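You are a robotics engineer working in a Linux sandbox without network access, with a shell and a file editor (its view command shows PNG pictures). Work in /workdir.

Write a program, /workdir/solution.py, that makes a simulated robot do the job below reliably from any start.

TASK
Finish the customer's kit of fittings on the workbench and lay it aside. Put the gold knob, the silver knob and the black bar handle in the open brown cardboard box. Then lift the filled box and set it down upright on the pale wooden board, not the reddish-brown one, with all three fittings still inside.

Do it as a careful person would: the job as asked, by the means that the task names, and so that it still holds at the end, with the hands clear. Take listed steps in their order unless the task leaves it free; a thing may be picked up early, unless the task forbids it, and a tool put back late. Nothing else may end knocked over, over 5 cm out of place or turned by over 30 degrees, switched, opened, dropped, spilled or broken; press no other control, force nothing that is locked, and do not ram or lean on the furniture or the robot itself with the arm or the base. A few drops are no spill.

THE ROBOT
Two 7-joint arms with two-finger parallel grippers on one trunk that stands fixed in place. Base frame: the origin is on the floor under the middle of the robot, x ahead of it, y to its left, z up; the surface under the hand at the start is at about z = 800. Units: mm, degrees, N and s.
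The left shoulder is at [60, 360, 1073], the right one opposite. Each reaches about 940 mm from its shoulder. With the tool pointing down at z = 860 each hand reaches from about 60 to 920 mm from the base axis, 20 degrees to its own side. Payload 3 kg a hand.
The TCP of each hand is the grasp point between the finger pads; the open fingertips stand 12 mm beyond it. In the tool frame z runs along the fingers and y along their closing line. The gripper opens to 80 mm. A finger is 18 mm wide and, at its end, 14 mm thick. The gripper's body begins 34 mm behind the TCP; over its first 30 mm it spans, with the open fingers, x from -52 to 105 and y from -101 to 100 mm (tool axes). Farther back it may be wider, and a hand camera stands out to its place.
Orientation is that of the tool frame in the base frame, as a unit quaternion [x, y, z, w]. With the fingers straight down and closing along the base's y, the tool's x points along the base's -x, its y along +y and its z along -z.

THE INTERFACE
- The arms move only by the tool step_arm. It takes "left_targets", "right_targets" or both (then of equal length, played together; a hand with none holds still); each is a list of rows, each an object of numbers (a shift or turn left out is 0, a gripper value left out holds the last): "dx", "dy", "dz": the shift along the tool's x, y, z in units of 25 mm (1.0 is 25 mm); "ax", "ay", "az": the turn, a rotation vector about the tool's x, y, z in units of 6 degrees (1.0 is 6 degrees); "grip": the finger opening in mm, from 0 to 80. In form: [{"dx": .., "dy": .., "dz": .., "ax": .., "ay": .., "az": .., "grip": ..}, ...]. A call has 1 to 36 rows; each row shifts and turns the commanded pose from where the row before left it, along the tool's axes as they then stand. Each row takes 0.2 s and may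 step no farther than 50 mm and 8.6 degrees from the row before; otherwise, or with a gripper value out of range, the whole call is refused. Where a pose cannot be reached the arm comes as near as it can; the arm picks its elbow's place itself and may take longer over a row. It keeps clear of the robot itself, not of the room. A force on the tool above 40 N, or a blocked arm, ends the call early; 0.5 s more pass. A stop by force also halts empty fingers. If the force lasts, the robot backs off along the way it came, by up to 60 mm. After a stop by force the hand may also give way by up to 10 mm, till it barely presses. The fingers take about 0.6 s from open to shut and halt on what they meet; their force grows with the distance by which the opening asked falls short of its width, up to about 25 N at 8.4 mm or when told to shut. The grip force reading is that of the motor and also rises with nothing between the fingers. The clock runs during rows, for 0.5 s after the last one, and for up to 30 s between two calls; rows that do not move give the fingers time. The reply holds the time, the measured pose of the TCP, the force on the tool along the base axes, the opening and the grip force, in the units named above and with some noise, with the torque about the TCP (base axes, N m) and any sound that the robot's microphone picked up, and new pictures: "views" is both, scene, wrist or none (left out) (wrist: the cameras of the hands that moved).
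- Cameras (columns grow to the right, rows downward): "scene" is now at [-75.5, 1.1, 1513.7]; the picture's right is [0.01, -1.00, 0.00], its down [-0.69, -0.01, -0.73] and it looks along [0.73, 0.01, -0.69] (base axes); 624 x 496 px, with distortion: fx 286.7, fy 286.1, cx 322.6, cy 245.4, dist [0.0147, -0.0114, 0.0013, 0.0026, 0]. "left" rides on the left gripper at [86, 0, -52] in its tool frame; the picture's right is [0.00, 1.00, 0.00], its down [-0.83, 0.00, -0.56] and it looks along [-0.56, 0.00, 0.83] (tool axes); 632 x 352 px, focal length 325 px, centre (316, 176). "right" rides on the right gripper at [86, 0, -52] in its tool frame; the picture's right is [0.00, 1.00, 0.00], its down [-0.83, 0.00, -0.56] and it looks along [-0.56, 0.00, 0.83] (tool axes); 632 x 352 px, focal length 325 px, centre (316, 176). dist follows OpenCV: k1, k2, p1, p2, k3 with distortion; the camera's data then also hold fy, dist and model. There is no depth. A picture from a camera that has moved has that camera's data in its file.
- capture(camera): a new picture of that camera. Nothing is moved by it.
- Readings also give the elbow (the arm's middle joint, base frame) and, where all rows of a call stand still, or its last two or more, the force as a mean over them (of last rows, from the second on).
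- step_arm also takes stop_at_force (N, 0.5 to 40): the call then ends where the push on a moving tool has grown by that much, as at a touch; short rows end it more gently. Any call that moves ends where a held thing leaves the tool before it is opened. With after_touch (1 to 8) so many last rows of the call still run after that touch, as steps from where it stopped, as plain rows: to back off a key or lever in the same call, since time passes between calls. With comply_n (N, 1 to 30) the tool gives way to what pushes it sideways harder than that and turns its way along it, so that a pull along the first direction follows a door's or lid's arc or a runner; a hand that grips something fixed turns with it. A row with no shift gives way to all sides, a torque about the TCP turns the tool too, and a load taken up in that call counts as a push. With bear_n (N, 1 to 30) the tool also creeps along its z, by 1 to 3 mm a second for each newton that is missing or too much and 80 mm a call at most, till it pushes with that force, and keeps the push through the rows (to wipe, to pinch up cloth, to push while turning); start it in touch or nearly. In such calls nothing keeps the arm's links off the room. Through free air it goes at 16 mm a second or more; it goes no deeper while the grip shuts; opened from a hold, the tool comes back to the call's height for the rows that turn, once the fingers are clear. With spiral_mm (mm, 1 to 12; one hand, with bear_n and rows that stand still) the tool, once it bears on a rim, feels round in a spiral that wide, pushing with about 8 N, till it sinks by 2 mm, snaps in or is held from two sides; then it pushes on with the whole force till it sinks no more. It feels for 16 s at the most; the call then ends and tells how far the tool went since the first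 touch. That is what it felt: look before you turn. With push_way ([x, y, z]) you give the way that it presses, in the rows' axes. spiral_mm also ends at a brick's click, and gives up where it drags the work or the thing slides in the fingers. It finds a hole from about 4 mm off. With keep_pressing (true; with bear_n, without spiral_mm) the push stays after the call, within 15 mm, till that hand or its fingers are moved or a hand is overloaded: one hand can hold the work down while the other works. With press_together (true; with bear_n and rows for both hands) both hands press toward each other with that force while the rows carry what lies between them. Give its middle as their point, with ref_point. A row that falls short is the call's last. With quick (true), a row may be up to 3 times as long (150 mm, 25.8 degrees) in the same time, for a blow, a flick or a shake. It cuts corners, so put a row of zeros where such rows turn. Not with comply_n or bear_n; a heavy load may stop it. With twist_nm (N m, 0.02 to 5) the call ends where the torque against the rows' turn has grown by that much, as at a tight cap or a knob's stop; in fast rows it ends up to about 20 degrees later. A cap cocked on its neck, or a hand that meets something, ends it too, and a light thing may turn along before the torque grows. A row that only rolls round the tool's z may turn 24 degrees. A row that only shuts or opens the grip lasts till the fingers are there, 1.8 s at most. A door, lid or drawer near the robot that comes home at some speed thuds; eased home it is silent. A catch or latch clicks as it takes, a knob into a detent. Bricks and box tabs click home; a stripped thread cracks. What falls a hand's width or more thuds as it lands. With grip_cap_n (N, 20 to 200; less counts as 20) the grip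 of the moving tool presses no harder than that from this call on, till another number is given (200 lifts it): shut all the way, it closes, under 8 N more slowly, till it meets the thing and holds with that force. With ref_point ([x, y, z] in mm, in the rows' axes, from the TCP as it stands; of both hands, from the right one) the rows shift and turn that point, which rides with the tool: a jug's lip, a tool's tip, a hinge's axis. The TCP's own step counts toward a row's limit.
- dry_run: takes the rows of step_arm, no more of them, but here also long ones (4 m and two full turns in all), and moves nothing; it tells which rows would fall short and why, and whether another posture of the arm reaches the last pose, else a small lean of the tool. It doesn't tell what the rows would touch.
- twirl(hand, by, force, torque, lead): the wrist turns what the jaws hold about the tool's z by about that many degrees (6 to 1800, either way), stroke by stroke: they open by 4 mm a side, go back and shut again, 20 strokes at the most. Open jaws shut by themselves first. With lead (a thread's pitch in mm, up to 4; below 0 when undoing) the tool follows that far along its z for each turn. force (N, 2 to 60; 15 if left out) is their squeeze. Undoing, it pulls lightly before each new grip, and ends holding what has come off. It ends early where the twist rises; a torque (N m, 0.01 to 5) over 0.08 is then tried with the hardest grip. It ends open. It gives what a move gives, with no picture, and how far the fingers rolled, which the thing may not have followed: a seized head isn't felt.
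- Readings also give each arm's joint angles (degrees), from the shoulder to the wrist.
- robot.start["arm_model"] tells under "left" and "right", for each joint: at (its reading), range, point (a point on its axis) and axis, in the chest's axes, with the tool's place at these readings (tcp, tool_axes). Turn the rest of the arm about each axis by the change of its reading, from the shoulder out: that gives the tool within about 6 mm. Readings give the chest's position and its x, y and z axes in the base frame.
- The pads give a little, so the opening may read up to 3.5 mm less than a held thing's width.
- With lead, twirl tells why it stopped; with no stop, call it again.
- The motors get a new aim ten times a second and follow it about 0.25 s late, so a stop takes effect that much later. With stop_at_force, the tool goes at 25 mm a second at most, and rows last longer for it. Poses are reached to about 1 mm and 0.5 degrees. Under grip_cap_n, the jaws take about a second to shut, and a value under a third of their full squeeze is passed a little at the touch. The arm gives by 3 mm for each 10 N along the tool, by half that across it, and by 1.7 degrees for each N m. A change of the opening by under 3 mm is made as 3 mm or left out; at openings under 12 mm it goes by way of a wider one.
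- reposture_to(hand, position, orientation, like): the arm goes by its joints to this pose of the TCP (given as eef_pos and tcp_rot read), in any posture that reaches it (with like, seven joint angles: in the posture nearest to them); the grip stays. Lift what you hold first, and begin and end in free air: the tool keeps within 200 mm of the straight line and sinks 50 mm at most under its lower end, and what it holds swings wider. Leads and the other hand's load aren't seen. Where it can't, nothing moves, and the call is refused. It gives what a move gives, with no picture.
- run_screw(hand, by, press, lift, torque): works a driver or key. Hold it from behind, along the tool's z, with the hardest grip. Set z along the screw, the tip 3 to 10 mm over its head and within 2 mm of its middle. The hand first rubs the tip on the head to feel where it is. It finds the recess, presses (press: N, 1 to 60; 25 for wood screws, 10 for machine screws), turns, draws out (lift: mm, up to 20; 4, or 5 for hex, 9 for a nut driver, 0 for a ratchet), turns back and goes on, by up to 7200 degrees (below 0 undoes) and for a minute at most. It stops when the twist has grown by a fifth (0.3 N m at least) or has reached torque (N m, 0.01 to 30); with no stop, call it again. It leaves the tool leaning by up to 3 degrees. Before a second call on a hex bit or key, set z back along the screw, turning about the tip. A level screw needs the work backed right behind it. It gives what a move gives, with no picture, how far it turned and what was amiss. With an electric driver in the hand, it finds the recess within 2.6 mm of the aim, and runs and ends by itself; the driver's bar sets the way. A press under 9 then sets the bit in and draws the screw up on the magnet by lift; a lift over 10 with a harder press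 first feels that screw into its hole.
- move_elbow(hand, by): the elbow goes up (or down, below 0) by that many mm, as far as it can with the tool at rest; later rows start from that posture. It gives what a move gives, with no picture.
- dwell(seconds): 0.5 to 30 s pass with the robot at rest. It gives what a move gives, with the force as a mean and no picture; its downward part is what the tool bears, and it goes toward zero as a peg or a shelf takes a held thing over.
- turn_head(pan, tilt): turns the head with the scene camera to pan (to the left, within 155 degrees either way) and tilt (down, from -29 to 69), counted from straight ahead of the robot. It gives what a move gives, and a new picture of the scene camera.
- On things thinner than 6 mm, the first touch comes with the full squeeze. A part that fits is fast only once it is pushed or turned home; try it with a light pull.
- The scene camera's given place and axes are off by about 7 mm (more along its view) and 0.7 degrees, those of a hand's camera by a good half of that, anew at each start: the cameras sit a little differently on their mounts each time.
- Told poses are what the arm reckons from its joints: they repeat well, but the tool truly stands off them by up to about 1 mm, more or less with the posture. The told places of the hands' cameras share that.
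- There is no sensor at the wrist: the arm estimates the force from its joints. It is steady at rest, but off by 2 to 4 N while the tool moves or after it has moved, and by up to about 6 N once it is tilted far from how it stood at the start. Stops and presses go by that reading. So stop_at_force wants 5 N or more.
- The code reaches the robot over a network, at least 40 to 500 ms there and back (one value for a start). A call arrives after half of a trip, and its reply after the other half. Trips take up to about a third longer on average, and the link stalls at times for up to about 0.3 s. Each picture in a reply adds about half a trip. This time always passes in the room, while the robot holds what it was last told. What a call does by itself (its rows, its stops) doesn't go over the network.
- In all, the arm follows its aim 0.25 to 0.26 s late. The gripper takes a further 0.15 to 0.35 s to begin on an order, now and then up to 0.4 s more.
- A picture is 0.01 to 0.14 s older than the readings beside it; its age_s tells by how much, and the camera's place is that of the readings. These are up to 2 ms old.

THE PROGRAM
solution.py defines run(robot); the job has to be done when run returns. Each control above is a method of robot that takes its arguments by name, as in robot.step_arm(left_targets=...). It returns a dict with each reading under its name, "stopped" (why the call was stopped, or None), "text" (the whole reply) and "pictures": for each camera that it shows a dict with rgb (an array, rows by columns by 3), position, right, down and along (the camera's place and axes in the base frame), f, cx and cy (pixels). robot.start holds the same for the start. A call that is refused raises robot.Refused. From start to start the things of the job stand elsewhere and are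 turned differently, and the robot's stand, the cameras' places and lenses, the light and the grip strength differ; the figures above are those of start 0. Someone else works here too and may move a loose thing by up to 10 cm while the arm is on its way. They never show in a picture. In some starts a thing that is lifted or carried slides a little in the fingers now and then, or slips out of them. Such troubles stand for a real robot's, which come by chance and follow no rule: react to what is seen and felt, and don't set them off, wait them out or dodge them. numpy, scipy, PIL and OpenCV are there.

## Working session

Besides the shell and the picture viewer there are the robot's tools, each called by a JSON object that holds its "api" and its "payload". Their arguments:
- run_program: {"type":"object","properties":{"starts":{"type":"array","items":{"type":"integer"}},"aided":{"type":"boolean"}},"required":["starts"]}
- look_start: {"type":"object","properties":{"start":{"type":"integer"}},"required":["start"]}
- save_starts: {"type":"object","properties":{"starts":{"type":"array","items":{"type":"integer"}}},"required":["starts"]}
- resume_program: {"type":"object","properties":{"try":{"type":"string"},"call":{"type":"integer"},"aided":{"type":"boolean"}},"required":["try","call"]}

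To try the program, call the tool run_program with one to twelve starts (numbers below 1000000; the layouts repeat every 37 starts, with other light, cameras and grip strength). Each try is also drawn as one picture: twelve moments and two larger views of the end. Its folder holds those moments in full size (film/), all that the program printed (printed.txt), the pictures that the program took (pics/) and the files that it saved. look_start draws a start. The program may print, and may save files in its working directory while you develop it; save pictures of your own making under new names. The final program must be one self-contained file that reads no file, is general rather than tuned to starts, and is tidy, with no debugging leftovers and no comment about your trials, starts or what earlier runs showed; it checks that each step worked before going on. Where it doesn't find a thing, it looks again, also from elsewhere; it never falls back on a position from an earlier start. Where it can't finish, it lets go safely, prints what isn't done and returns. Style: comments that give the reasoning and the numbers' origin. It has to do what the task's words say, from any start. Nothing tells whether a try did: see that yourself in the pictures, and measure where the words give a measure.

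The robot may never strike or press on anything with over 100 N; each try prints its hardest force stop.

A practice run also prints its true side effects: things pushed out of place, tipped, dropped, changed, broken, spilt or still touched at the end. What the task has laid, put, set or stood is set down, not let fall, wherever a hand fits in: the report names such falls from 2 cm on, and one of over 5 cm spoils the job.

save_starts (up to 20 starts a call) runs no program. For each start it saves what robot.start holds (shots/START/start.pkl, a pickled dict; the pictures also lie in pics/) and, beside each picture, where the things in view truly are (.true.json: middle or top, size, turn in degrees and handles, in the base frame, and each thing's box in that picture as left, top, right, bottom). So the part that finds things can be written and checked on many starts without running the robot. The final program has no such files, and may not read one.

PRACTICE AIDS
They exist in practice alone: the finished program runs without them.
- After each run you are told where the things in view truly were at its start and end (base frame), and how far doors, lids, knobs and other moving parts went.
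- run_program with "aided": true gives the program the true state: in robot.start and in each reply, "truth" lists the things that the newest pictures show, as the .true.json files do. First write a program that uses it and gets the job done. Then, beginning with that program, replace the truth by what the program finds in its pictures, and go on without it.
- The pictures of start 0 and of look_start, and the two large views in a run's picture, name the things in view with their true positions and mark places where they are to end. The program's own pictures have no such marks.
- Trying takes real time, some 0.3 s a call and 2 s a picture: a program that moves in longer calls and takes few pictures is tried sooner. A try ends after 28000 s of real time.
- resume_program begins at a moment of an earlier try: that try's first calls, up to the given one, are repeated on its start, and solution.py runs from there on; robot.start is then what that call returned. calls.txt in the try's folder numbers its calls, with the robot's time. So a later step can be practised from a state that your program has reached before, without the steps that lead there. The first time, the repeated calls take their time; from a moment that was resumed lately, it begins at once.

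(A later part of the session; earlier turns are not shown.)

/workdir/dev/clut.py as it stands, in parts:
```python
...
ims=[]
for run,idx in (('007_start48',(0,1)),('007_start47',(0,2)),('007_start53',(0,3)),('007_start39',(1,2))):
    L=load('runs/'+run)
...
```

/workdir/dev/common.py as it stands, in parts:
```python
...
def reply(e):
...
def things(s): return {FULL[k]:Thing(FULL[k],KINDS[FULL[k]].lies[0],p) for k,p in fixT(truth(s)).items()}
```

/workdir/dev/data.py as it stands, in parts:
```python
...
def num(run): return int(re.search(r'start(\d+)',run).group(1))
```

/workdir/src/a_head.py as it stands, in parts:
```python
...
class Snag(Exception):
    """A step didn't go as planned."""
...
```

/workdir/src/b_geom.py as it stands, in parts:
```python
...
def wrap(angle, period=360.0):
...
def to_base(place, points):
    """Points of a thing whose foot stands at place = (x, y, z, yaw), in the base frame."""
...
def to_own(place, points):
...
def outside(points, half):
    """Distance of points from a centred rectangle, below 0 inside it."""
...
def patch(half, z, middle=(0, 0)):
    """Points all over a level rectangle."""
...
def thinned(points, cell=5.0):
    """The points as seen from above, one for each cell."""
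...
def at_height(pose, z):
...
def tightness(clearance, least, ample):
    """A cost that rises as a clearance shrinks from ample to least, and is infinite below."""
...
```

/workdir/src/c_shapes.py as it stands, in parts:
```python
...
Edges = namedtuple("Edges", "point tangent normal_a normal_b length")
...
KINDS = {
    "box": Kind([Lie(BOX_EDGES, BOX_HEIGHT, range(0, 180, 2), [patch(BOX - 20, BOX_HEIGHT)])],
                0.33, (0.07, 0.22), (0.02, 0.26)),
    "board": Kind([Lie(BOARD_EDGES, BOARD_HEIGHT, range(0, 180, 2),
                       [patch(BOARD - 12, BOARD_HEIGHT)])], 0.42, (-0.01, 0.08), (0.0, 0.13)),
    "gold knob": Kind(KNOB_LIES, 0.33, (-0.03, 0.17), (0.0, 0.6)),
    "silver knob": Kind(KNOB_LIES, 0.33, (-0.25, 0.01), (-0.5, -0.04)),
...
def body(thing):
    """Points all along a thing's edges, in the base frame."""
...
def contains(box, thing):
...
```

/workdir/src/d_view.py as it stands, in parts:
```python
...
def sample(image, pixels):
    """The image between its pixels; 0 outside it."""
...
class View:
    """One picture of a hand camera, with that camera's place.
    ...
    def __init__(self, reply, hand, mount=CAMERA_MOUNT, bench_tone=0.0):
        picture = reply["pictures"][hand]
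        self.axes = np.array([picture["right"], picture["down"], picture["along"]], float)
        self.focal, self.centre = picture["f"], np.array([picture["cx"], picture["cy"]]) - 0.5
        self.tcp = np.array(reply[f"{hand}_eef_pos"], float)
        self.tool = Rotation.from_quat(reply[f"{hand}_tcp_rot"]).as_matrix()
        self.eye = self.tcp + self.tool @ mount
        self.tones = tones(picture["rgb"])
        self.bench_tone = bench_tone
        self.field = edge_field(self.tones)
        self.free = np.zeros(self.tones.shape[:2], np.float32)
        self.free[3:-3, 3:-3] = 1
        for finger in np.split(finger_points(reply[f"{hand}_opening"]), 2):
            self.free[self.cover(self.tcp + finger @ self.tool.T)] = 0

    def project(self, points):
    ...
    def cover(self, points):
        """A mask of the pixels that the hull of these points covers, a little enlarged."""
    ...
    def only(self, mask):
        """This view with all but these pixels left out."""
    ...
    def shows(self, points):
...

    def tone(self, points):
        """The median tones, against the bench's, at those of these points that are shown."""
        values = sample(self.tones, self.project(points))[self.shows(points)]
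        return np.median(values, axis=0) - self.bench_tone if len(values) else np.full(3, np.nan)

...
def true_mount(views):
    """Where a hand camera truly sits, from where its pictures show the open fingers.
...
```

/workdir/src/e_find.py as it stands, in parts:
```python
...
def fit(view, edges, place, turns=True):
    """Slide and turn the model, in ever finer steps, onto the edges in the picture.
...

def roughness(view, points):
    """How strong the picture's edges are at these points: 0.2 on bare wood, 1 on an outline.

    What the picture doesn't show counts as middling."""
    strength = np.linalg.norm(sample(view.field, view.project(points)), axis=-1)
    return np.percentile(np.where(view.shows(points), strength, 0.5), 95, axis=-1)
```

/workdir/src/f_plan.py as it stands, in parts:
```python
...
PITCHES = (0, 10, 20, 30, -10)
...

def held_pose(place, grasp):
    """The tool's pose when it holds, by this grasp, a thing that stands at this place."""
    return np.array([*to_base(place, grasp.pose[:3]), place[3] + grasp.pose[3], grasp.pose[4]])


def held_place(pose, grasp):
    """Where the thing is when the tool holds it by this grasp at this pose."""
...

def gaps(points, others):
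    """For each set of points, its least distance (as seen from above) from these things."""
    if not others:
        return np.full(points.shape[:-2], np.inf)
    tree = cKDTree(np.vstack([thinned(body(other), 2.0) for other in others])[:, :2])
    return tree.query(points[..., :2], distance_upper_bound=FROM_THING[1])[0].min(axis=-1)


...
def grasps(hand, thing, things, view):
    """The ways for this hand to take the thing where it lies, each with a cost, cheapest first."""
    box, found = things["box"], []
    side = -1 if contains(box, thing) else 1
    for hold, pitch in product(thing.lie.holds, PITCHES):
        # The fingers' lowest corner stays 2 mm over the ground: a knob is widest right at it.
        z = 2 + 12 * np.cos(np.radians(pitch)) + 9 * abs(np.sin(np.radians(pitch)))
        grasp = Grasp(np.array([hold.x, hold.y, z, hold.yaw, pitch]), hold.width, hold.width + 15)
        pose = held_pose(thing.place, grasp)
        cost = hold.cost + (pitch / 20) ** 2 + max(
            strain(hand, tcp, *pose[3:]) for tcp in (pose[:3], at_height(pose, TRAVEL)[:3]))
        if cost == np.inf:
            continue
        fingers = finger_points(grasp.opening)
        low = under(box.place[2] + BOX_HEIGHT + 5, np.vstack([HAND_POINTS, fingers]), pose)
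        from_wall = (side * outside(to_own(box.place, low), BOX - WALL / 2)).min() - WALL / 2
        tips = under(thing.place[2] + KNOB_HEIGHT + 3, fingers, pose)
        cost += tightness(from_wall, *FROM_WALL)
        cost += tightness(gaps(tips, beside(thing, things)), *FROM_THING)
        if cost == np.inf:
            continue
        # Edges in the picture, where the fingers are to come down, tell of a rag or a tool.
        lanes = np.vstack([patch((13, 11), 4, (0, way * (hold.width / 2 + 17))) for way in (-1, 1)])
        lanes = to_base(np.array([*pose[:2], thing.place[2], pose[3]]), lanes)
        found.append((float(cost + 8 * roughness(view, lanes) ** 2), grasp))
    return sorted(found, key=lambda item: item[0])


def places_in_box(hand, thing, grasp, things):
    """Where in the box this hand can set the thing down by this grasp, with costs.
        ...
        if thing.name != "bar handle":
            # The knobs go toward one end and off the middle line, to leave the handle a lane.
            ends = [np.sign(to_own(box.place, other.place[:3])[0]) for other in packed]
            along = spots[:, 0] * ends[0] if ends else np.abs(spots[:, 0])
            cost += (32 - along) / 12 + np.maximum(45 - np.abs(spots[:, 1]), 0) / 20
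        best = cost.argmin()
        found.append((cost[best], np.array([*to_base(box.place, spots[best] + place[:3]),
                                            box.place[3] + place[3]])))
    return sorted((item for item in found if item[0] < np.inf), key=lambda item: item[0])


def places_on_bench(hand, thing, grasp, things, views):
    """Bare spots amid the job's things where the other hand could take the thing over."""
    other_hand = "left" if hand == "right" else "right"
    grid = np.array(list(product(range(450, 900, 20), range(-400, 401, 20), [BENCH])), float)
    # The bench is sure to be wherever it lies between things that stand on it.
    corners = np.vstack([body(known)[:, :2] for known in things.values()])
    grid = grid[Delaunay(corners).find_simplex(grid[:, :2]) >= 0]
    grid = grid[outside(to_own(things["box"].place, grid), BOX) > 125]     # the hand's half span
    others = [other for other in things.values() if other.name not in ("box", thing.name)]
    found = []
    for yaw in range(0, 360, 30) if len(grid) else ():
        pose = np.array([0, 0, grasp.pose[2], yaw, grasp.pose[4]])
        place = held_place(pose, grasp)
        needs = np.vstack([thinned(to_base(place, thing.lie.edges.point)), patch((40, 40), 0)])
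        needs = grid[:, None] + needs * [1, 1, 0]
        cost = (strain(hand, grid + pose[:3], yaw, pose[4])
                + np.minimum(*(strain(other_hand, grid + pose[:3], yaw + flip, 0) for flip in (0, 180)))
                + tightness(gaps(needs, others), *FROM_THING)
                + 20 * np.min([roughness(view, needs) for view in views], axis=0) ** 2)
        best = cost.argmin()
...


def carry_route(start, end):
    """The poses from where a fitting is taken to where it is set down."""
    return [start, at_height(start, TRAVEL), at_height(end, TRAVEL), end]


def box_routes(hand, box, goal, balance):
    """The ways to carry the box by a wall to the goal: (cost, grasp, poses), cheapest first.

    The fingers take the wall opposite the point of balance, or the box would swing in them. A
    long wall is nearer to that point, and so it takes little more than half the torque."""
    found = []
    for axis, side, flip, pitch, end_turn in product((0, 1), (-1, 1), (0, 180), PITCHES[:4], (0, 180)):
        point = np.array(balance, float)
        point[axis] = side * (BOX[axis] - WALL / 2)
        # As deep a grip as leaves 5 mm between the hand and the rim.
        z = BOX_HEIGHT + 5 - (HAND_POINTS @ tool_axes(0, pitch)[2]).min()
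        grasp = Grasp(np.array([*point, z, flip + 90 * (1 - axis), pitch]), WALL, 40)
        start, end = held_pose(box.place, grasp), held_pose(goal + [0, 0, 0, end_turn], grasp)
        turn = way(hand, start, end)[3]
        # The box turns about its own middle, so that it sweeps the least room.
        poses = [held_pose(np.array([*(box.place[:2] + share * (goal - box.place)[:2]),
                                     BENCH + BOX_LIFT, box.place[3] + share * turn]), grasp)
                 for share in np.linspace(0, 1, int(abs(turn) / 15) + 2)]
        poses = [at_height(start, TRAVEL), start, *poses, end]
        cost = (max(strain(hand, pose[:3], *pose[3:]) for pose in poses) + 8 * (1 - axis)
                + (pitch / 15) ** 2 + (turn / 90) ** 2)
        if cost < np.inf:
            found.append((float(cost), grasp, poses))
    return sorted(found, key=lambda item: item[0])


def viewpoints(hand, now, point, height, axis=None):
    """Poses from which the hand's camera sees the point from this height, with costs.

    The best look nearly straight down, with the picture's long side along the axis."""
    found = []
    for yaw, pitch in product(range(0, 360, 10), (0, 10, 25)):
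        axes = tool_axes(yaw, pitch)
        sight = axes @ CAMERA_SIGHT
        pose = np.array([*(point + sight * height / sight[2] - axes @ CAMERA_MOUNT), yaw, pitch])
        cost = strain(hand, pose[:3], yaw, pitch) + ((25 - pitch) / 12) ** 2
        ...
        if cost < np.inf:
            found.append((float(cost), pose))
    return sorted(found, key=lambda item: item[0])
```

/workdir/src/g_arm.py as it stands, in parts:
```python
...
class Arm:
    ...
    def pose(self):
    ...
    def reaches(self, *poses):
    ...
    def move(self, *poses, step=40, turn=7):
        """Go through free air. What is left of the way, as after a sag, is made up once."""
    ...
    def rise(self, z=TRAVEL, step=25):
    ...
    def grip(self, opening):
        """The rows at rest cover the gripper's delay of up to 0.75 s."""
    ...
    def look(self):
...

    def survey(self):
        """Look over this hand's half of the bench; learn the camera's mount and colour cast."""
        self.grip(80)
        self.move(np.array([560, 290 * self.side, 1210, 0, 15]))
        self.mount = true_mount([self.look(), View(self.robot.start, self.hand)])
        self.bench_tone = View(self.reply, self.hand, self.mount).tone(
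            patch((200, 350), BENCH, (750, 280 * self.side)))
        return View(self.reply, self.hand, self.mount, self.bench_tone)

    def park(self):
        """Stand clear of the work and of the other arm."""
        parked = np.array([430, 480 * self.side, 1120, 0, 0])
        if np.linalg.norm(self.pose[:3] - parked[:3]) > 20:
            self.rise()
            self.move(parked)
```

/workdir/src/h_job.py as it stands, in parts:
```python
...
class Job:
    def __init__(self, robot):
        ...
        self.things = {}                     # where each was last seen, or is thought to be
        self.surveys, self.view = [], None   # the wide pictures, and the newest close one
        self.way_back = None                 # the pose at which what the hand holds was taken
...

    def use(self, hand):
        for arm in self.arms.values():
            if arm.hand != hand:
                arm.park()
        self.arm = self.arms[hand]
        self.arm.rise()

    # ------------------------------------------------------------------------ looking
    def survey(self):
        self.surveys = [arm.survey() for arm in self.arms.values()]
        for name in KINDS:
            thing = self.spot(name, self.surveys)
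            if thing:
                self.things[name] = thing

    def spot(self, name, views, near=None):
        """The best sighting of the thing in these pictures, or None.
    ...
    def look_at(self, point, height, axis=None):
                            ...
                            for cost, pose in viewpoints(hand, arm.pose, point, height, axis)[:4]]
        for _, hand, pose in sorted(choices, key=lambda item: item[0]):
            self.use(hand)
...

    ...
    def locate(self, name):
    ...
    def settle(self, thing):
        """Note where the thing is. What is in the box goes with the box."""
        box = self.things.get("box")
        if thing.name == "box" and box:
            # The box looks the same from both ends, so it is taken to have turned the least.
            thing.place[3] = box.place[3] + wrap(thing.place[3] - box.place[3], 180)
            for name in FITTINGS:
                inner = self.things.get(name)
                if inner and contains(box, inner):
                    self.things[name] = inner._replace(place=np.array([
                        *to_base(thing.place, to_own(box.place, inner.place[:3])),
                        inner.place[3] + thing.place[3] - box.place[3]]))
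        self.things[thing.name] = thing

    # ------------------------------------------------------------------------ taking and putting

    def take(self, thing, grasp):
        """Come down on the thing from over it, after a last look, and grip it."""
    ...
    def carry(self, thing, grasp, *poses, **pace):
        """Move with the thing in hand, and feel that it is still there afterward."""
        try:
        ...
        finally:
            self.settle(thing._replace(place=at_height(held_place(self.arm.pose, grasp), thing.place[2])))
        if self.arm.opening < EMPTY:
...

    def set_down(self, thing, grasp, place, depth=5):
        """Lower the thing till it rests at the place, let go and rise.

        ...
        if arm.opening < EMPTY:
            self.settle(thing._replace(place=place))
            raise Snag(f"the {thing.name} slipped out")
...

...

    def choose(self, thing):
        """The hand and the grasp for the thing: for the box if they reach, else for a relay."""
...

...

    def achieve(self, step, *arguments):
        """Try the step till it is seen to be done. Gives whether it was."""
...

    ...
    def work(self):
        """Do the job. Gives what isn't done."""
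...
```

View /workdir/dev/t.png

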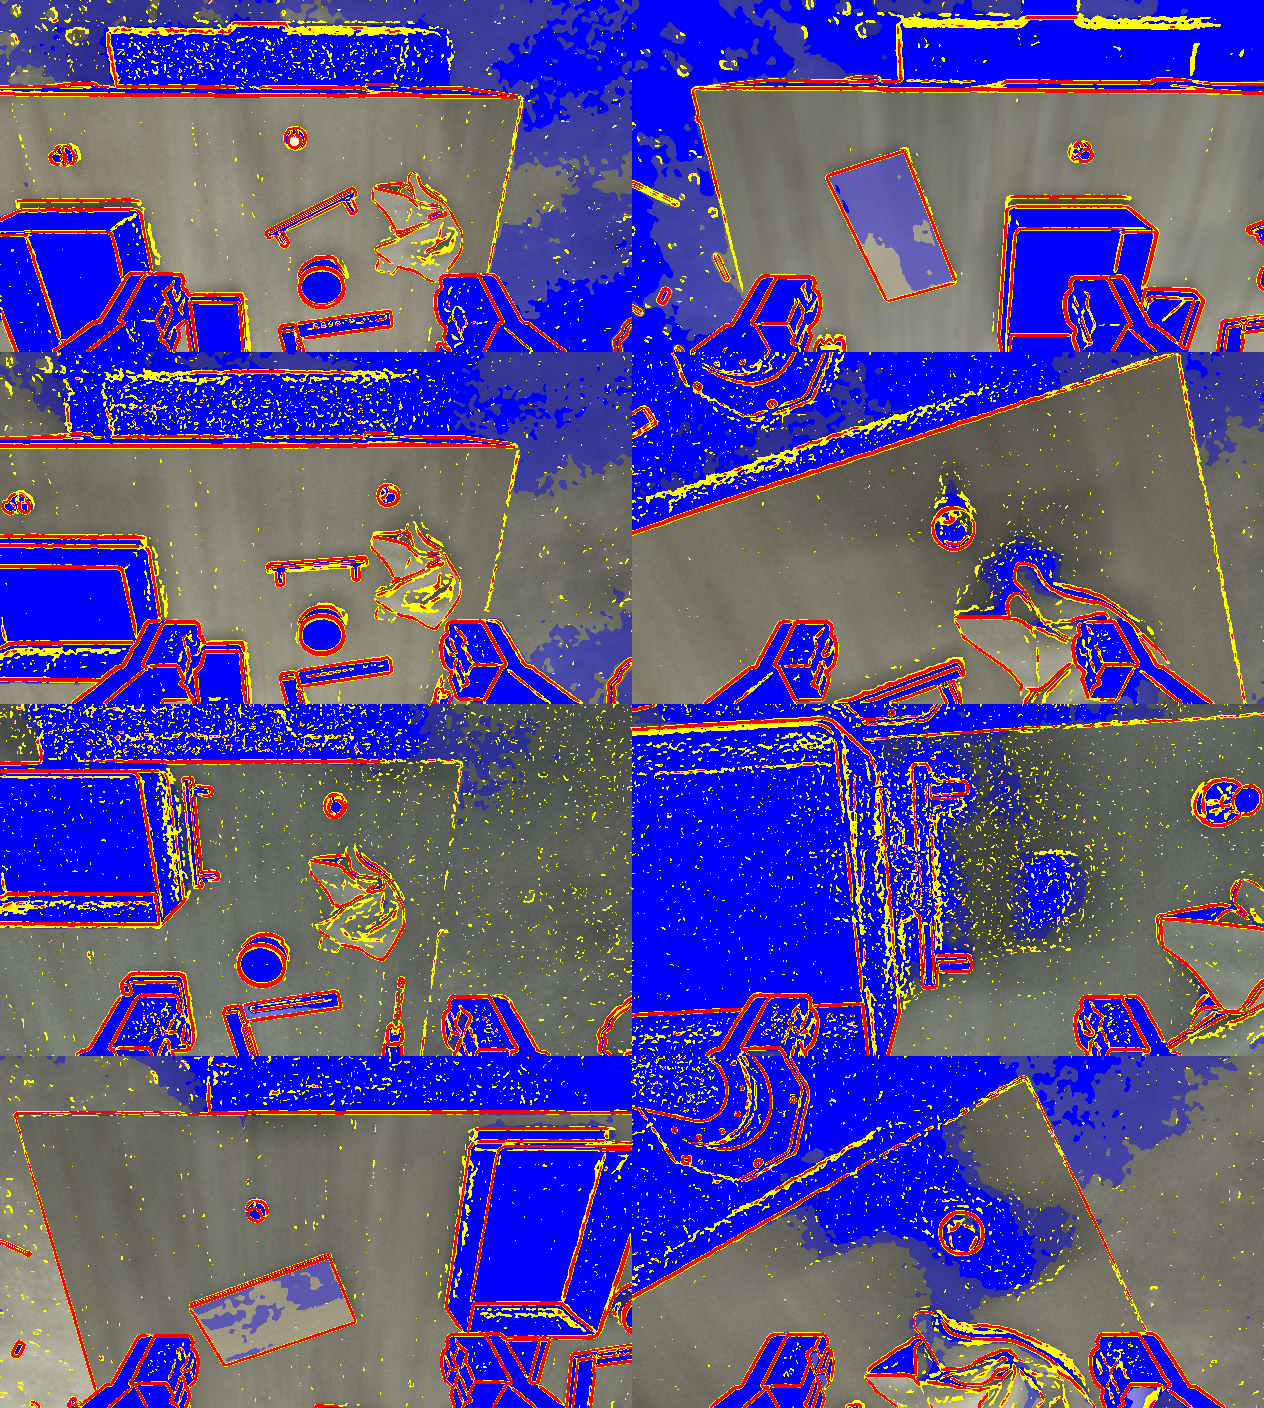

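```bash
cd /workdir && python3 - <<'E'
import re
p='src/d_view.py'; s=open(p).read()
s=s.replace('''        self.free = np.zeros(''','''        # Grain and soft shadows stay under 0.7; the outlines of things rise over it.
        self.marks = cv2.dilate(np.float32(np.linalg.norm(self.field, axis=2) > 0.7), np.ones((5, 5)))
        self.free = np.zeros(''')
s=s.replace('''    def tone(self, points):''','''    def marked(self, points):
        """Which of these points are shown on the outline of something."""
        return self.shows(points) & (sample(self.marks, self.project(points)) > 0.5)

    def tone(self, points):''')
open(p,'w').write(s)
p='src/e_find.py'; s=open(p).read()
s=s[:s.index('\n\ndef roughness')]
open(p,'w').write(s)
p='src/f_plan.py'; s=open(p).read()
s=s.replace('''        lanes = np.vstack([patch((13, 11), 4, (0, way * (hold.width / 2 + 17))) for way in (-1, 1)])
        lanes = to_base(np.array([*pose[:2], thing.place[2], pose[3]]), lanes)
        found.append((float(cost + 8 * roughness(view, lanes) ** 2), grasp))
''','''        lanes = np.vstack([patch((12, 10), 4, (0, y * (hold.width / 2 + 17))) for y in (-1, 1)])
        lanes = to_base(np.array([*pose[:2], thing.place[2], pose[3]]), lanes)
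        found.append((float(cost + 30 * view.marked(lanes).mean()), grasp))
''')
s=s.replace('''def gaps(points, others):
    """For each set of points, its least distance (as seen from above) from these things."""''','''def gaps(points, others):
    """For each set of points, its least distance from these things, as seen from above."""''')
a=s.index('def places_on_bench'); b=s.index('def box_routes')
s=s[:a]+'''def carry_route(start, end):
    """The poses from where a fitting is taken to where it is set down."""
    return [start, at_height(start, TRAVEL), at_height(end, TRAVEL), end]


def packing_plans(thing, things, view):
    """The ways to get the fitting into the box: (cost, hand, grasp, poses), cheapest first."""
    ways = [(cost, hand, grasp) for hand in SHOULDER for cost, grasp in grasps(hand, thing, things, view)]
    plans, ends = [], {}
    for cost, hand, grasp in cheapest(ways):
        if len(plans) >= 8 and cost > cheapest(plans)[2][0]:
            break
        # All round a standing knob, the grasps of one pitch fit into the same places.
        key = (hand, grasp.pose[4], *(() if len(thing.lie.yaws) == 1 else grasp.pose))
        if key not in ends:
            ends[key] = [(extra, held_pose(place, grasp))
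                         for extra, place in places_in_box(hand, thing, grasp, things)[:3]]
        start = held_pose(thing.place, grasp)
        plans += [(cost + extra + abs(way(hand, start, end)[3]) / 180, hand, grasp,
                   carry_route(start, end)) for extra, end in ends[key]]
    return cheapest(plans)


def bare_places(things, views):
    """Places on the bench that the box could be shifted to, with costs.

    The best are bare in these wide pictures, clear of the job's other things, and where both
    hands reach in with ease: some 650 mm straight ahead."""
    box = things["box"]
    cells = np.array(list(product(range(380, 1000, 6), range(-400, 401, 6), [BENCH])))
    views = [view.only(~view.cover(body(box))) for view in views]
    doubtful = (np.any([view.marked(cells) for view in views], axis=0)
                | ~np.any([view.shows(cells) for view in views], axis=0))
    # The ground under the box, and under its own shadow, is known to be bare.
    doubtful = cells[doubtful & (outside(to_own(box.place, cells), BOX) > 25)]
    others = [thinned(body(other)) for other in things.values()
              if other.name != "box" and not contains(box, other)]
    others = np.vstack(others + [np.zeros((1, 3))])
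    found = []
    for x, y, turn in product(range(570, 791, 20), range(-160, 161, 20), range(-75, 91, 15)):
        place = np.array([x, y, BENCH, box.place[3] + turn])
        cost = (tightness(outside(to_own(place, others), BOX).min(), 15, 60)
                + (outside(to_own(place, doubtful), BOX) < 10).sum() / 4
                + ((x - 650) ** 2 + y ** 2) / 70 ** 2 + (turn / 90) ** 2)
        found.append((float(cost), place))
    return cheapest(found)


def with_box_at(place, things):
    """The things as they stand once the box, with what is in it, has come to this place."""
    box, moved = things["box"], dict(things)
    for name, thing in things.items():
        if name == "box" or name in FITTINGS and contains(box, thing):
            moved[name] = thing._replace(place=np.array([
                *to_base(place, to_own(box.place, thing.place[:3])),
                thing.place[3] + place[3] - box.place[3]]))
    return moved


'''+s[b:]
s=s.replace('''def held_pose(''','''def cheapest(choices):
    """The possible ones of these choices, whose first item is their cost, best first."""
    return sorted((choice for choice in choices if choice[0] < np.inf), key=lambda choice: choice[0])


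def held_pose(''',1)
s=s.replace("return sorted(found, key=lambda item: item[0])","return cheapest(found)").replace("return sorted((item for item in found if item[0] < np.inf), key=lambda item: item[0])","return cheapest(found)")
s=s.replace('''        if cost < np.inf:
            found.append((float(cost), grasp, poses))''','''        found.append((float(cost), hand, grasp, poses))''').replace('''        if cost < np.inf:
            found.append((float(cost), pose))''','''        found.append((float(cost), pose))''')
s=s.replace('''def box_routes(hand, box, goal, balance):
    """The ways to carry the box by a wall to the goal: (cost, grasp, poses), cheapest first.
''','''def box_plans(things, goal):
    """The ways to carry the box by a wall to the goal: (cost, hand, grasp, poses), cheapest first.
''').replace('''    found = []
    for axis, side, flip, pitch, end_turn in product((0, 1), (-1, 1), (0, 180), PITCHES[:4], (0, 180)):
        point = np.array(balance, float)
''','''    box, found = things["box"], []
    # A fitting weighs about a sixth of the filled box.
    balance = sum((to_own(box.place, things[name].place[:3])[:2] / 6 for name in FITTINGS
                   if name in things and contains(box, things[name])), np.zeros(2))
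    for hand, axis, side, flip, pitch, end_turn in product(
            SHOULDER, (0, 1), (-1, 1), (0, 180), PITCHES[:4], (0, 180)):
        point = balance.copy()
''')
open(p,'w').write(s)

p='src/h_job.py'; s=open(p).read()
s=s.replace("self.surveys, self.view = [], None   # the wide pictures, and the newest close one","self.view = None                     # the newest close picture")
s=s.replace('''        self.surveys = [arm.survey() for arm in self.arms.values()]
        for name in KINDS:
            thing = self.spot(name, self.surveys)
''','''        for arm in self.arms.values():
            arm.calibrate()
        views = [arm.survey() for arm in self.arms.values()]
        for name in KINDS:
            thing = self.spot(name, views)
''')
s=s.replace("for _, hand, pose in sorted(choices, key=lambda item: item[0]):","for _, hand, pose in cheapest(choices):")
a=s.index("        box = self.things.get(\"box\")\n        if thing.name == \"box\" and box:"); b=s.index("    # ------------------------------------------------------------------------ taking and putting")
s=s[:a]+'''        box = self.things.get("box")
        if thing.name == "box" and box:
            # The box looks the same from both ends, so it is taken to have turned the least.
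            thing.place[3] = box.place[3] + wrap(thing.place[3] - box.place[3], 180)
            self.things = with_box_at(thing.place, self.things)
        self.things[thing.name] = thing

    def note(self, thing, place):
        """Note where the hand has brought the thing."""
        if thing.name == "box":
            self.things = with_box_at(place, self.things)
        else:
            self.things[thing.name] = thing._replace(place=place)

'''+s[b:]
s=s.replace("self.settle(thing._replace(place=at_height(held_place(self.arm.pose, grasp), thing.place[2])))","self.note(thing, at_height(held_place(self.arm.pose, grasp), BENCH))")
s=s.replace("self.settle(thing._replace(place=place))","self.note(thing, place)")
a=s.index("    def choose(self"); b=s.index("    def achieve(")
s=s[:a]+'''    def first_in_reach(self, plans):
        """The grasp and poses of the first plan that its arm can follow; that arm is put to work."""
        for _, hand, grasp, poses in plans[:12]:
            self.use(hand)
            if self.arm.reaches(at_height(poses[0], TRAVEL), *poses):
                return grasp, poses
        return None, None

    def destination(self, thing, grasp):
        """The best place in the box that the hand reaches with the thing that it holds."""
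        arm = self.arm
        places = [(cost + abs(way(arm.hand, arm.pose, held_pose(place, grasp))[3]) / 180, place)
                  for cost, place in places_in_box(arm.hand, thing, grasp, self.things)]
        for _, place in cheapest(places):
            if arm.reaches(*carry_route(arm.pose, held_pose(place, grasp))[1:]):
                return place
        raise Snag(f"the hand finds no place for the {thing.name}")

    def pack(self, name):
        """One try at a fitting. Gives True once it is seen to lie in the box."""
        box = self.locate("box")
        thing = self.locate(name)
        if contains(box, thing):
            return True
        if not stands_still(self.view, box):
            raise Snag("the box isn't where it was")
        grasp, _ = self.first_in_reach(packing_plans(thing, self.things, self.view))
        if grasp is None:
            self.make_room(thing)
            return False
        self.take(thing, grasp)
        for _ in range(3):
            place = self.destination(thing, grasp)
            self.carry(thing, grasp, *carry_route(self.arm.pose, held_pose(place, grasp))[1:3], step=25)
            view = self.arm.look()
            load = to_base(held_place(self.arm.pose, grasp), thing.lie.edges.point)
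            if (stands_still(view.only(~view.cover(load)), self.things["box"])
                    and self.set_down(thing, grasp, place)):
                return False
            print(f"The way down isn't free for the {name}; looking at the box again.")
            self.locate("box")
        raise Snag(f"the {name} doesn't go in")

    def make_room(self, thing):
        """Shift the box, which stands too far off for the hands or too near the fitting."""
        print(f"Shifting the box, to get the {thing.name} into it.")
        views = [arm.survey() for arm in self.arms.values()]
        for _, place in bare_places(self.things, views)[:20]:
            if packing_plans(thing, with_box_at(place, self.things), self.view):
                return self.carry_box(place)
        raise Snag(f"no grasp gets the {thing.name} into the box")

    def carry_box(self, goal):
        box = self.things["box"]
        grasp, poses = self.first_in_reach(box_plans(self.things, goal))
        if grasp is None:
            raise Snag("no hand can carry the box to its place")
        self.take(box, grasp)
        self.carry(box, grasp, poses[1], step=8)
        self.carry(box, grasp, *poses[2:-1], step=15, turn=4)
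        # Should the board have been moved, the box goes on down to the bench.
        if not self.set_down(box, grasp, held_place(poses[-1], grasp), goal[2] - BENCH + 5):
            raise Snag("something is in the way of the box")

    def lay_aside(self):
        """One try at the box. Gives True once it is seen to stand on the middle of the board."""
        box, board = self.locate("box"), self.things.get("board")
        if board and outside(to_own(box.place, board.place[:3]), BOX) < 0:
            # The box is larger than the board, and hides it wholly when it stands well on it.
            board = self.spot("board", [self.view], board.place) or board
            self.settle(board)
            if box.place[2] > BENCH and np.linalg.norm((box.place - board.place)[:2]) < 20:
                return True
        else:
            board = self.locate("board")
        self.carry_box(at_height(board.place, BENCH + BOARD_HEIGHT))
        return False

'''+s[b:]
open(p,'w').write(s)
p='src/f_plan.py'; s=open(p).read()
s=s.replace("poses = [at_height(start, TRAVEL), start, *poses, end]","poses = [start, *poses, end]")
open(p,'w').write(s)
p='src/g_arm.py'; s=open(p).read()
a=s.index("    def survey(self)"); b=s.index("    def park(self)")
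s=s[:a]+'''    def survey(self):
        """A wide picture of this hand's half of the bench."""
        self.rise()
        self.move(np.array([560, 290 * self.side, 1210, 0, 15]))
        return self.look()

    def calibrate(self):
        """Learn the camera's mount from the open fingers, and its colour cast from the bench."""
        self.grip(80)
        view = self.survey()
        self.mount = true_mount([view, View(self.robot.start, self.hand)])
        self.bench_tone = view.tone(patch((200, 350), BENCH, (750, 280 * self.side)))

'''+s[b:]
open(p,'w').write(s)
p='src/c_shapes.py'; s=open(p).read()
s=s.replace("(-0.03, 0.17), (0.0, 0.6))","(-0.04, 0.17), (-0.04, 0.6))")
open(p,'w').write(s)
E
cat > dev/hook.py <<'E'


# ======== development logging
import pickle, time
_run = run
_LOG = []
_SHORT = {'open order box': 'box', 'bar handle': 'bar handle', 'pale shelf blank': 'board', 'cabinet knob': 'knob'}
class _Proxy:
    def __init__(s, r): s._r = r; s.start = r.start; s.Refused = r.Refused; s.last = r.start
    def __getattr__(s, n):
        f = getattr(s._r, n)
        def g(**k):
            out = f(**k)
            if n == 'dry_run':
                if 'fall short' in out['text']: print('   dry:', out['text'][:150])
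                return out
            s.last = out
            h = 'left' if 'left_targets' in k else 'right'
            rows = k.get(h + '_targets', [])
            print(f"   #{len(_LOG)} t{out['time']:.0f} {h[0]} n{len(rows)} {out[h+'_eef_pos']} op {out[h+'_opening']} F {out[h+'_wrist_force']} T {out[h+'_ft_torque']}", 'guard' * ('stop_at_force' in k), (out['stopped'] or '')[:110], out.get('sound', ''), 'PIC' * ('views' in k))
            if 'views' in k:
                p = dict(out['pictures'][h]); p['png'] = cv2.imencode('.png', p.pop('rgb')[:, :, ::-1])[1]
                a = _JOB[0].arms[h]
                _LOG.append(dict(hand=h, pic=p, truth=out.get('truth'), pos=out[h+'_eef_pos'], rot=out[h+'_tcp_rot'], opening=out[h+'_opening'], mount=a.mount, bench=a.bench_tone, time=out['time'],
                                 known={n: ([i for i, l in enumerate(KINDS[n].lies) if l is t.lie][0], t.place.copy()) for n, t in _JOB[0].things.items()}, spots=[]))
            return out
        return g
_JOB = []
_init, _spot, _take, _still, _find = Job.__init__, Job.spot, Job.take, stands_still, find
_BEST = []
def find(*a):
    r = _find(*a); _BEST.extend(r); return r
def _i(s, r): _JOB.append(s); _init(s, r)
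def _s(s, name, views, near=None):
    _BEST.clear(); t = _spot(s, name, views, near); msg = 'none'
    if t:
        sc = [c for c, x in _BEST if x is t][0]
        msg = f"{t.place.round(1)} lie{[i for i, l in enumerate(KINDS[name].lies) if l is t.lie][0]} sc {sc:.2f}"
        T = [x for x in (s.arm.robot.last.get('truth') or []) if _SHORT.get(x['name'], '?') in name]
        c = to_base(t.place, [0, 13 * (name == 'bar handle'), 0])
        if T:
            x = min(T, key=lambda x: np.linalg.norm(x['centre'][:2] - c[:2]))
            msg += f" err {np.linalg.norm(x['centre'][:2] - c[:2]):.1f} z {x['foot_top_z']} tilt {x['tilt']}"
    if _LOG: _LOG[-1]['spots'].append((name, near))
    print('SPOT', name, msg); return t
def _t(s, thing, grasp):
    print('TAKE', thing.name, s.arm.hand, grasp.pose.round(1)); _take(s, thing, grasp)
def stands_still(view, box):
    r = _still(view, box); e = box.lie.edges
    print('STILL', r, [np.round(fit(view, Edges(*(v[np.abs(e.tangent[:, a]) > 0.9] for v in e)), box.place)[1:], 2).tolist() for a in (0, 1)]); return r
Job.__init__, Job.spot, Job.take = _i, _s, _t
import builtins
_OUT = []
def print(*a):
    line = ' '.join(map(str, a)); _OUT.append(line)
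    if not line.startswith(('   ', 'SPOT', 'TAKE', 'STILL')): builtins.print(line)
def run(robot):
    try: _run(_Proxy(robot))
    finally:
        pickle.dump(_LOG, open('log.pkl', 'wb')); open('trace.txt', 'w').write('\n'.join(_OUT) + '\n')
E
cat > dev/build.sh <<'E'
#!/bin/bash
cd /workdir; cat src/*.py > solution.py; [ "$1" = final ] || cat dev/hook.py >> solution.py; [ -n "$2" ] && cat $2 >> solution.py; python3 -c "import ast;ast.parse(open('solution.py').read())"; python3 -m pyflakes solution.py 2>/dev/null | grep -v redefinition; wc -l solution.py
E
chmod +x dev/build.sh; dev/build.sh
cat > dev/shift.py <<'E'
from common import *
import time
for run in ('007_start48','007_start47'):
    L=load('runs/'+run); T=things(num(run)); V=[View(reply(e),e['hand']) for e in L[:2]]
    t=time.time(); P=bare_places(T,V); print(time.time()-t,[(round(c,1),p.round().tolist()) for c,p in P[:5]])
    print([len(packing_plans(T[n],with_box_at(P[0][1],T),V[0])) for n in FITTINGS],[(round(c,1),h) for c,h,_,_ in box_plans(T,P[0][1])[:3]])
E
python3 dev/shift.py
```

```text
1216 solution.py
0.5065367221832275 [(5.5, [710.0, 40.0, 800.0, -239.0]), (5.7, [730.0, 0.0, 800.0, -239.0]), (6.6, [690.0, 80.0, 800.0, -179.0]), (7.0, [750.0, -40.0, 800.0, -239.0]), (7.0, [750.0, -20.0, 800.0, -239.0])]
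[126, 15, 12] [(2.4, 'right'), (2.7, 'right'), (4.9, 'right')]
0.5629465579986572 [(1.2, [690.0, 40.0, 800.0, 74.0]), (1.6, [710.0, 0.0, 800.0, 119.0]), (1.6, [730.0, -20.0, 800.0, 134.0]), (1.7, [710.0, 0.0, 800.0, 134.0]), (1.8, [730.0, -20.0, 800.0, 119.0])]
[189, 12, 24] [(0.0, 'right'), (0.5, 'right'), (1.4, 'left')]
```

{"api": "run_program", "payload": {"starts": [0,5,11], "aided": true}}

```text
start 0: the program ran to its end; ended at 248 s after 117 calls; force stops 0; side effects: none; picture: runs/008_start0/film.png
truly, at the start (base frame, mm): cabinet knob middle [564.0, 309.0, 813.0], turned 116.0 degrees; open order box middle [660.0, -10.0, 840.0], turned -180.0 degrees; bar handle middle [645.0, 186.0, 806.0], turned -78.0 degrees; cabinet knob middle [562.0, -324.0, 813.0], turned 147.0 degrees; pale shelf blank middle [836.0, -249.0, 806.0], turned -173.0 degrees; small wax tin middle [790.0, 210.0, 812.0], turned 0.0 degrees; cotton rag middle [686.0, 365.0, 815.0], its own corners [[620.0, 289.0, 805.0], [595.0, 349.0, 801.0], [768.0, 388.0, 802.0], [772.0, 304.0, 801.0]], 30% lying open; try square middle [940.0, 246.0, 808.0], turned 100.0 degrees; steel parts tray middle [900.0, 20.0, 811.0], turned -180.0 degrees
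truly, at the end (base frame, mm): cabinet knob middle [820.0, -282.0, 829.0], turned 132.0 degrees; open order box middle [835.0, -250.0, 852.0], turned -173.0 degrees; bar handle middle [842.0, -253.0, 822.0], turned -103.0 degrees; cabinet knob middle [813.0, -222.0, 829.0], turned 109.0 degrees; pale shelf blank middle [836.0, -249.0, 806.0], turned -173.0 degrees; cotton rag middle [686.0, 365.0, 815.0], its own corners [[620.0, 289.0, 805.0], [595.0, 349.0, 801.0], [768.0, 388.0, 802.0], [772.0, 304.0, 801.0]], 30% lying open
Done: the filled box stands on the pale board.

start 5: the program ran to its end; ended at 273 s after 134 calls; force stops 0; side effects: none; picture: runs/008_start5/film.png
truly, at the start (base frame, mm): cabinet knob middle [618.0, 398.0, 813.0], turned -20.0 degrees; open order box middle [685.0, 48.0, 840.0], turned -16.0 degrees; bar handle middle [665.0, 228.0, 806.0], turned 174.0 degrees; cabinet knob middle [688.0, -151.0, 813.0], turned 93.0 degrees; pale shelf blank middle [674.0, -426.0, 806.0], turned -20.0 degrees; small wax tin middle [840.0, 260.0, 812.0], turned 0.0 degrees; cotton rag middle [736.0, 415.0, 815.0], its own corners [[670.0, 339.0, 805.0], [645.0, 399.0, 801.0], [818.0, 438.0, 802.0], [822.0, 354.0, 801.0]], 30% lying open; steel parts tray middle [950.0, 70.0, 811.0], turned -180.0 degrees; try square middle [990.0, 297.0, 808.0], turned 100.0 degrees
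truly, at the end (base frame, mm): cabinet knob middle [685.0, -463.0, 829.0], turned 0.0 degrees; open order box middle [675.0, -429.0, 852.0], turned -20.0 degrees; bar handle middle [690.0, -433.0, 822.0], turned -39.0 degrees; cabinet knob middle [711.0, -397.0, 829.0], turned 91.0 degrees; pale shelf blank middle [674.0, -426.0, 806.0], turned -20.0 degrees; cotton rag middle [736.0, 415.0, 815.0], its own corners [[670.0, 339.0, 805.0], [645.0, 399.0, 801.0], [818.0, 438.0, 802.0], [822.0, 354.0, 801.0]], 30% lying open
Trying again: the right hand was stopped in row 5 (right hand): the held thing left the tool; the commanded pose is now the measured one
Done: the filled box stands on the pale board.

start 11: the program ran to its end; ended at 555 s after 292 calls; force stops 0; side effects: none; picture: runs/008_start11/film.png
truly, at the start (base frame, mm): cabinet knob middle [591.0, 269.0, 813.0], turned -26.0 degrees; open order box middle [849.0, -82.0, 840.0], turned -179.0 degrees; bar handle middle [725.0, 297.0, 806.0], turned 119.0 degrees; cabinet knob middle [618.0, -79.0, 813.0], turned 17.0 degrees; pale shelf blank middle [756.0, -365.0, 806.0], turned -161.0 degrees; cotton rag middle [736.0, 465.0, 815.0], its own corners [[670.0, 389.0, 805.0], [645.0, 449.0, 801.0], [818.0, 488.0, 802.0], [822.0, 404.0, 801.0]], 30% lying open; small wax tin middle [840.0, 310.0, 812.0], turned 0.0 degrees
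truly, at the end (base frame, mm): cabinet knob middle [622.0, 291.0, 813.0], turned 81.0 degrees; open order box middle [688.0, 79.0, 840.0], turned -179.0 degrees; bar handle middle [687.0, 77.0, 810.0], turned 111.0 degrees; cabinet knob middle [627.0, -79.0, 813.0], turned 9.0 degrees; pale shelf blank middle [756.0, -365.0, 806.0], turned -161.0 degrees; cotton rag middle [736.0, 465.0, 815.0], its own corners [[670.0, 389.0, 805.0], [645.0, 449.0, 801.0], [818.0, 488.0, 802.0], [822.0, 404.0, 801.0]], 30% lying open
Shifting the box, to get the gold knob into it.
Trying again: the box isn't where it was
Trying again: the right hand was stopped in row 4 (right hand): the held thing left the tool; the commanded pose is now the measured one
Trying again: the right hand was stopped in row 3 (right hand): the held thing left the tool; the commanded pose is now the measured one
Trying again: the right hand was stopped in row 3 (right hand): the held thing left the tool; the commanded pose is now the measured one
Trying again: the right hand was stopped in row 3 (right hand): the held thing left the tool; the commanded pose is now the measured one
Trying again: the right hand was stopped in row 3 (right hand): the held thing left the tool; the commanded pose is now the measured one
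Trying again: the right hand was stopped in row 3 (right hand): the held thing left the tool; the commanded pose is now the measured one
Trying again: the right hand was stopped in row 3 (right hand): the held thing left the tool; the commanded pose is now the measured one
Trying again: the silver knob isn't where it was
Trying again: the silver knob isn't where it was
Trying again: the silver knob isn't where it was
Trying again: the silver knob isn't where it was
Trying again: the silver knob isn't where it was
Trying again: the silver knob isn't where it was
Shifting the box, to get the bar handle into it.
Not done: the gold knob isn't in the box; the silver knob isn't in the box; the box isn't laid aside
```

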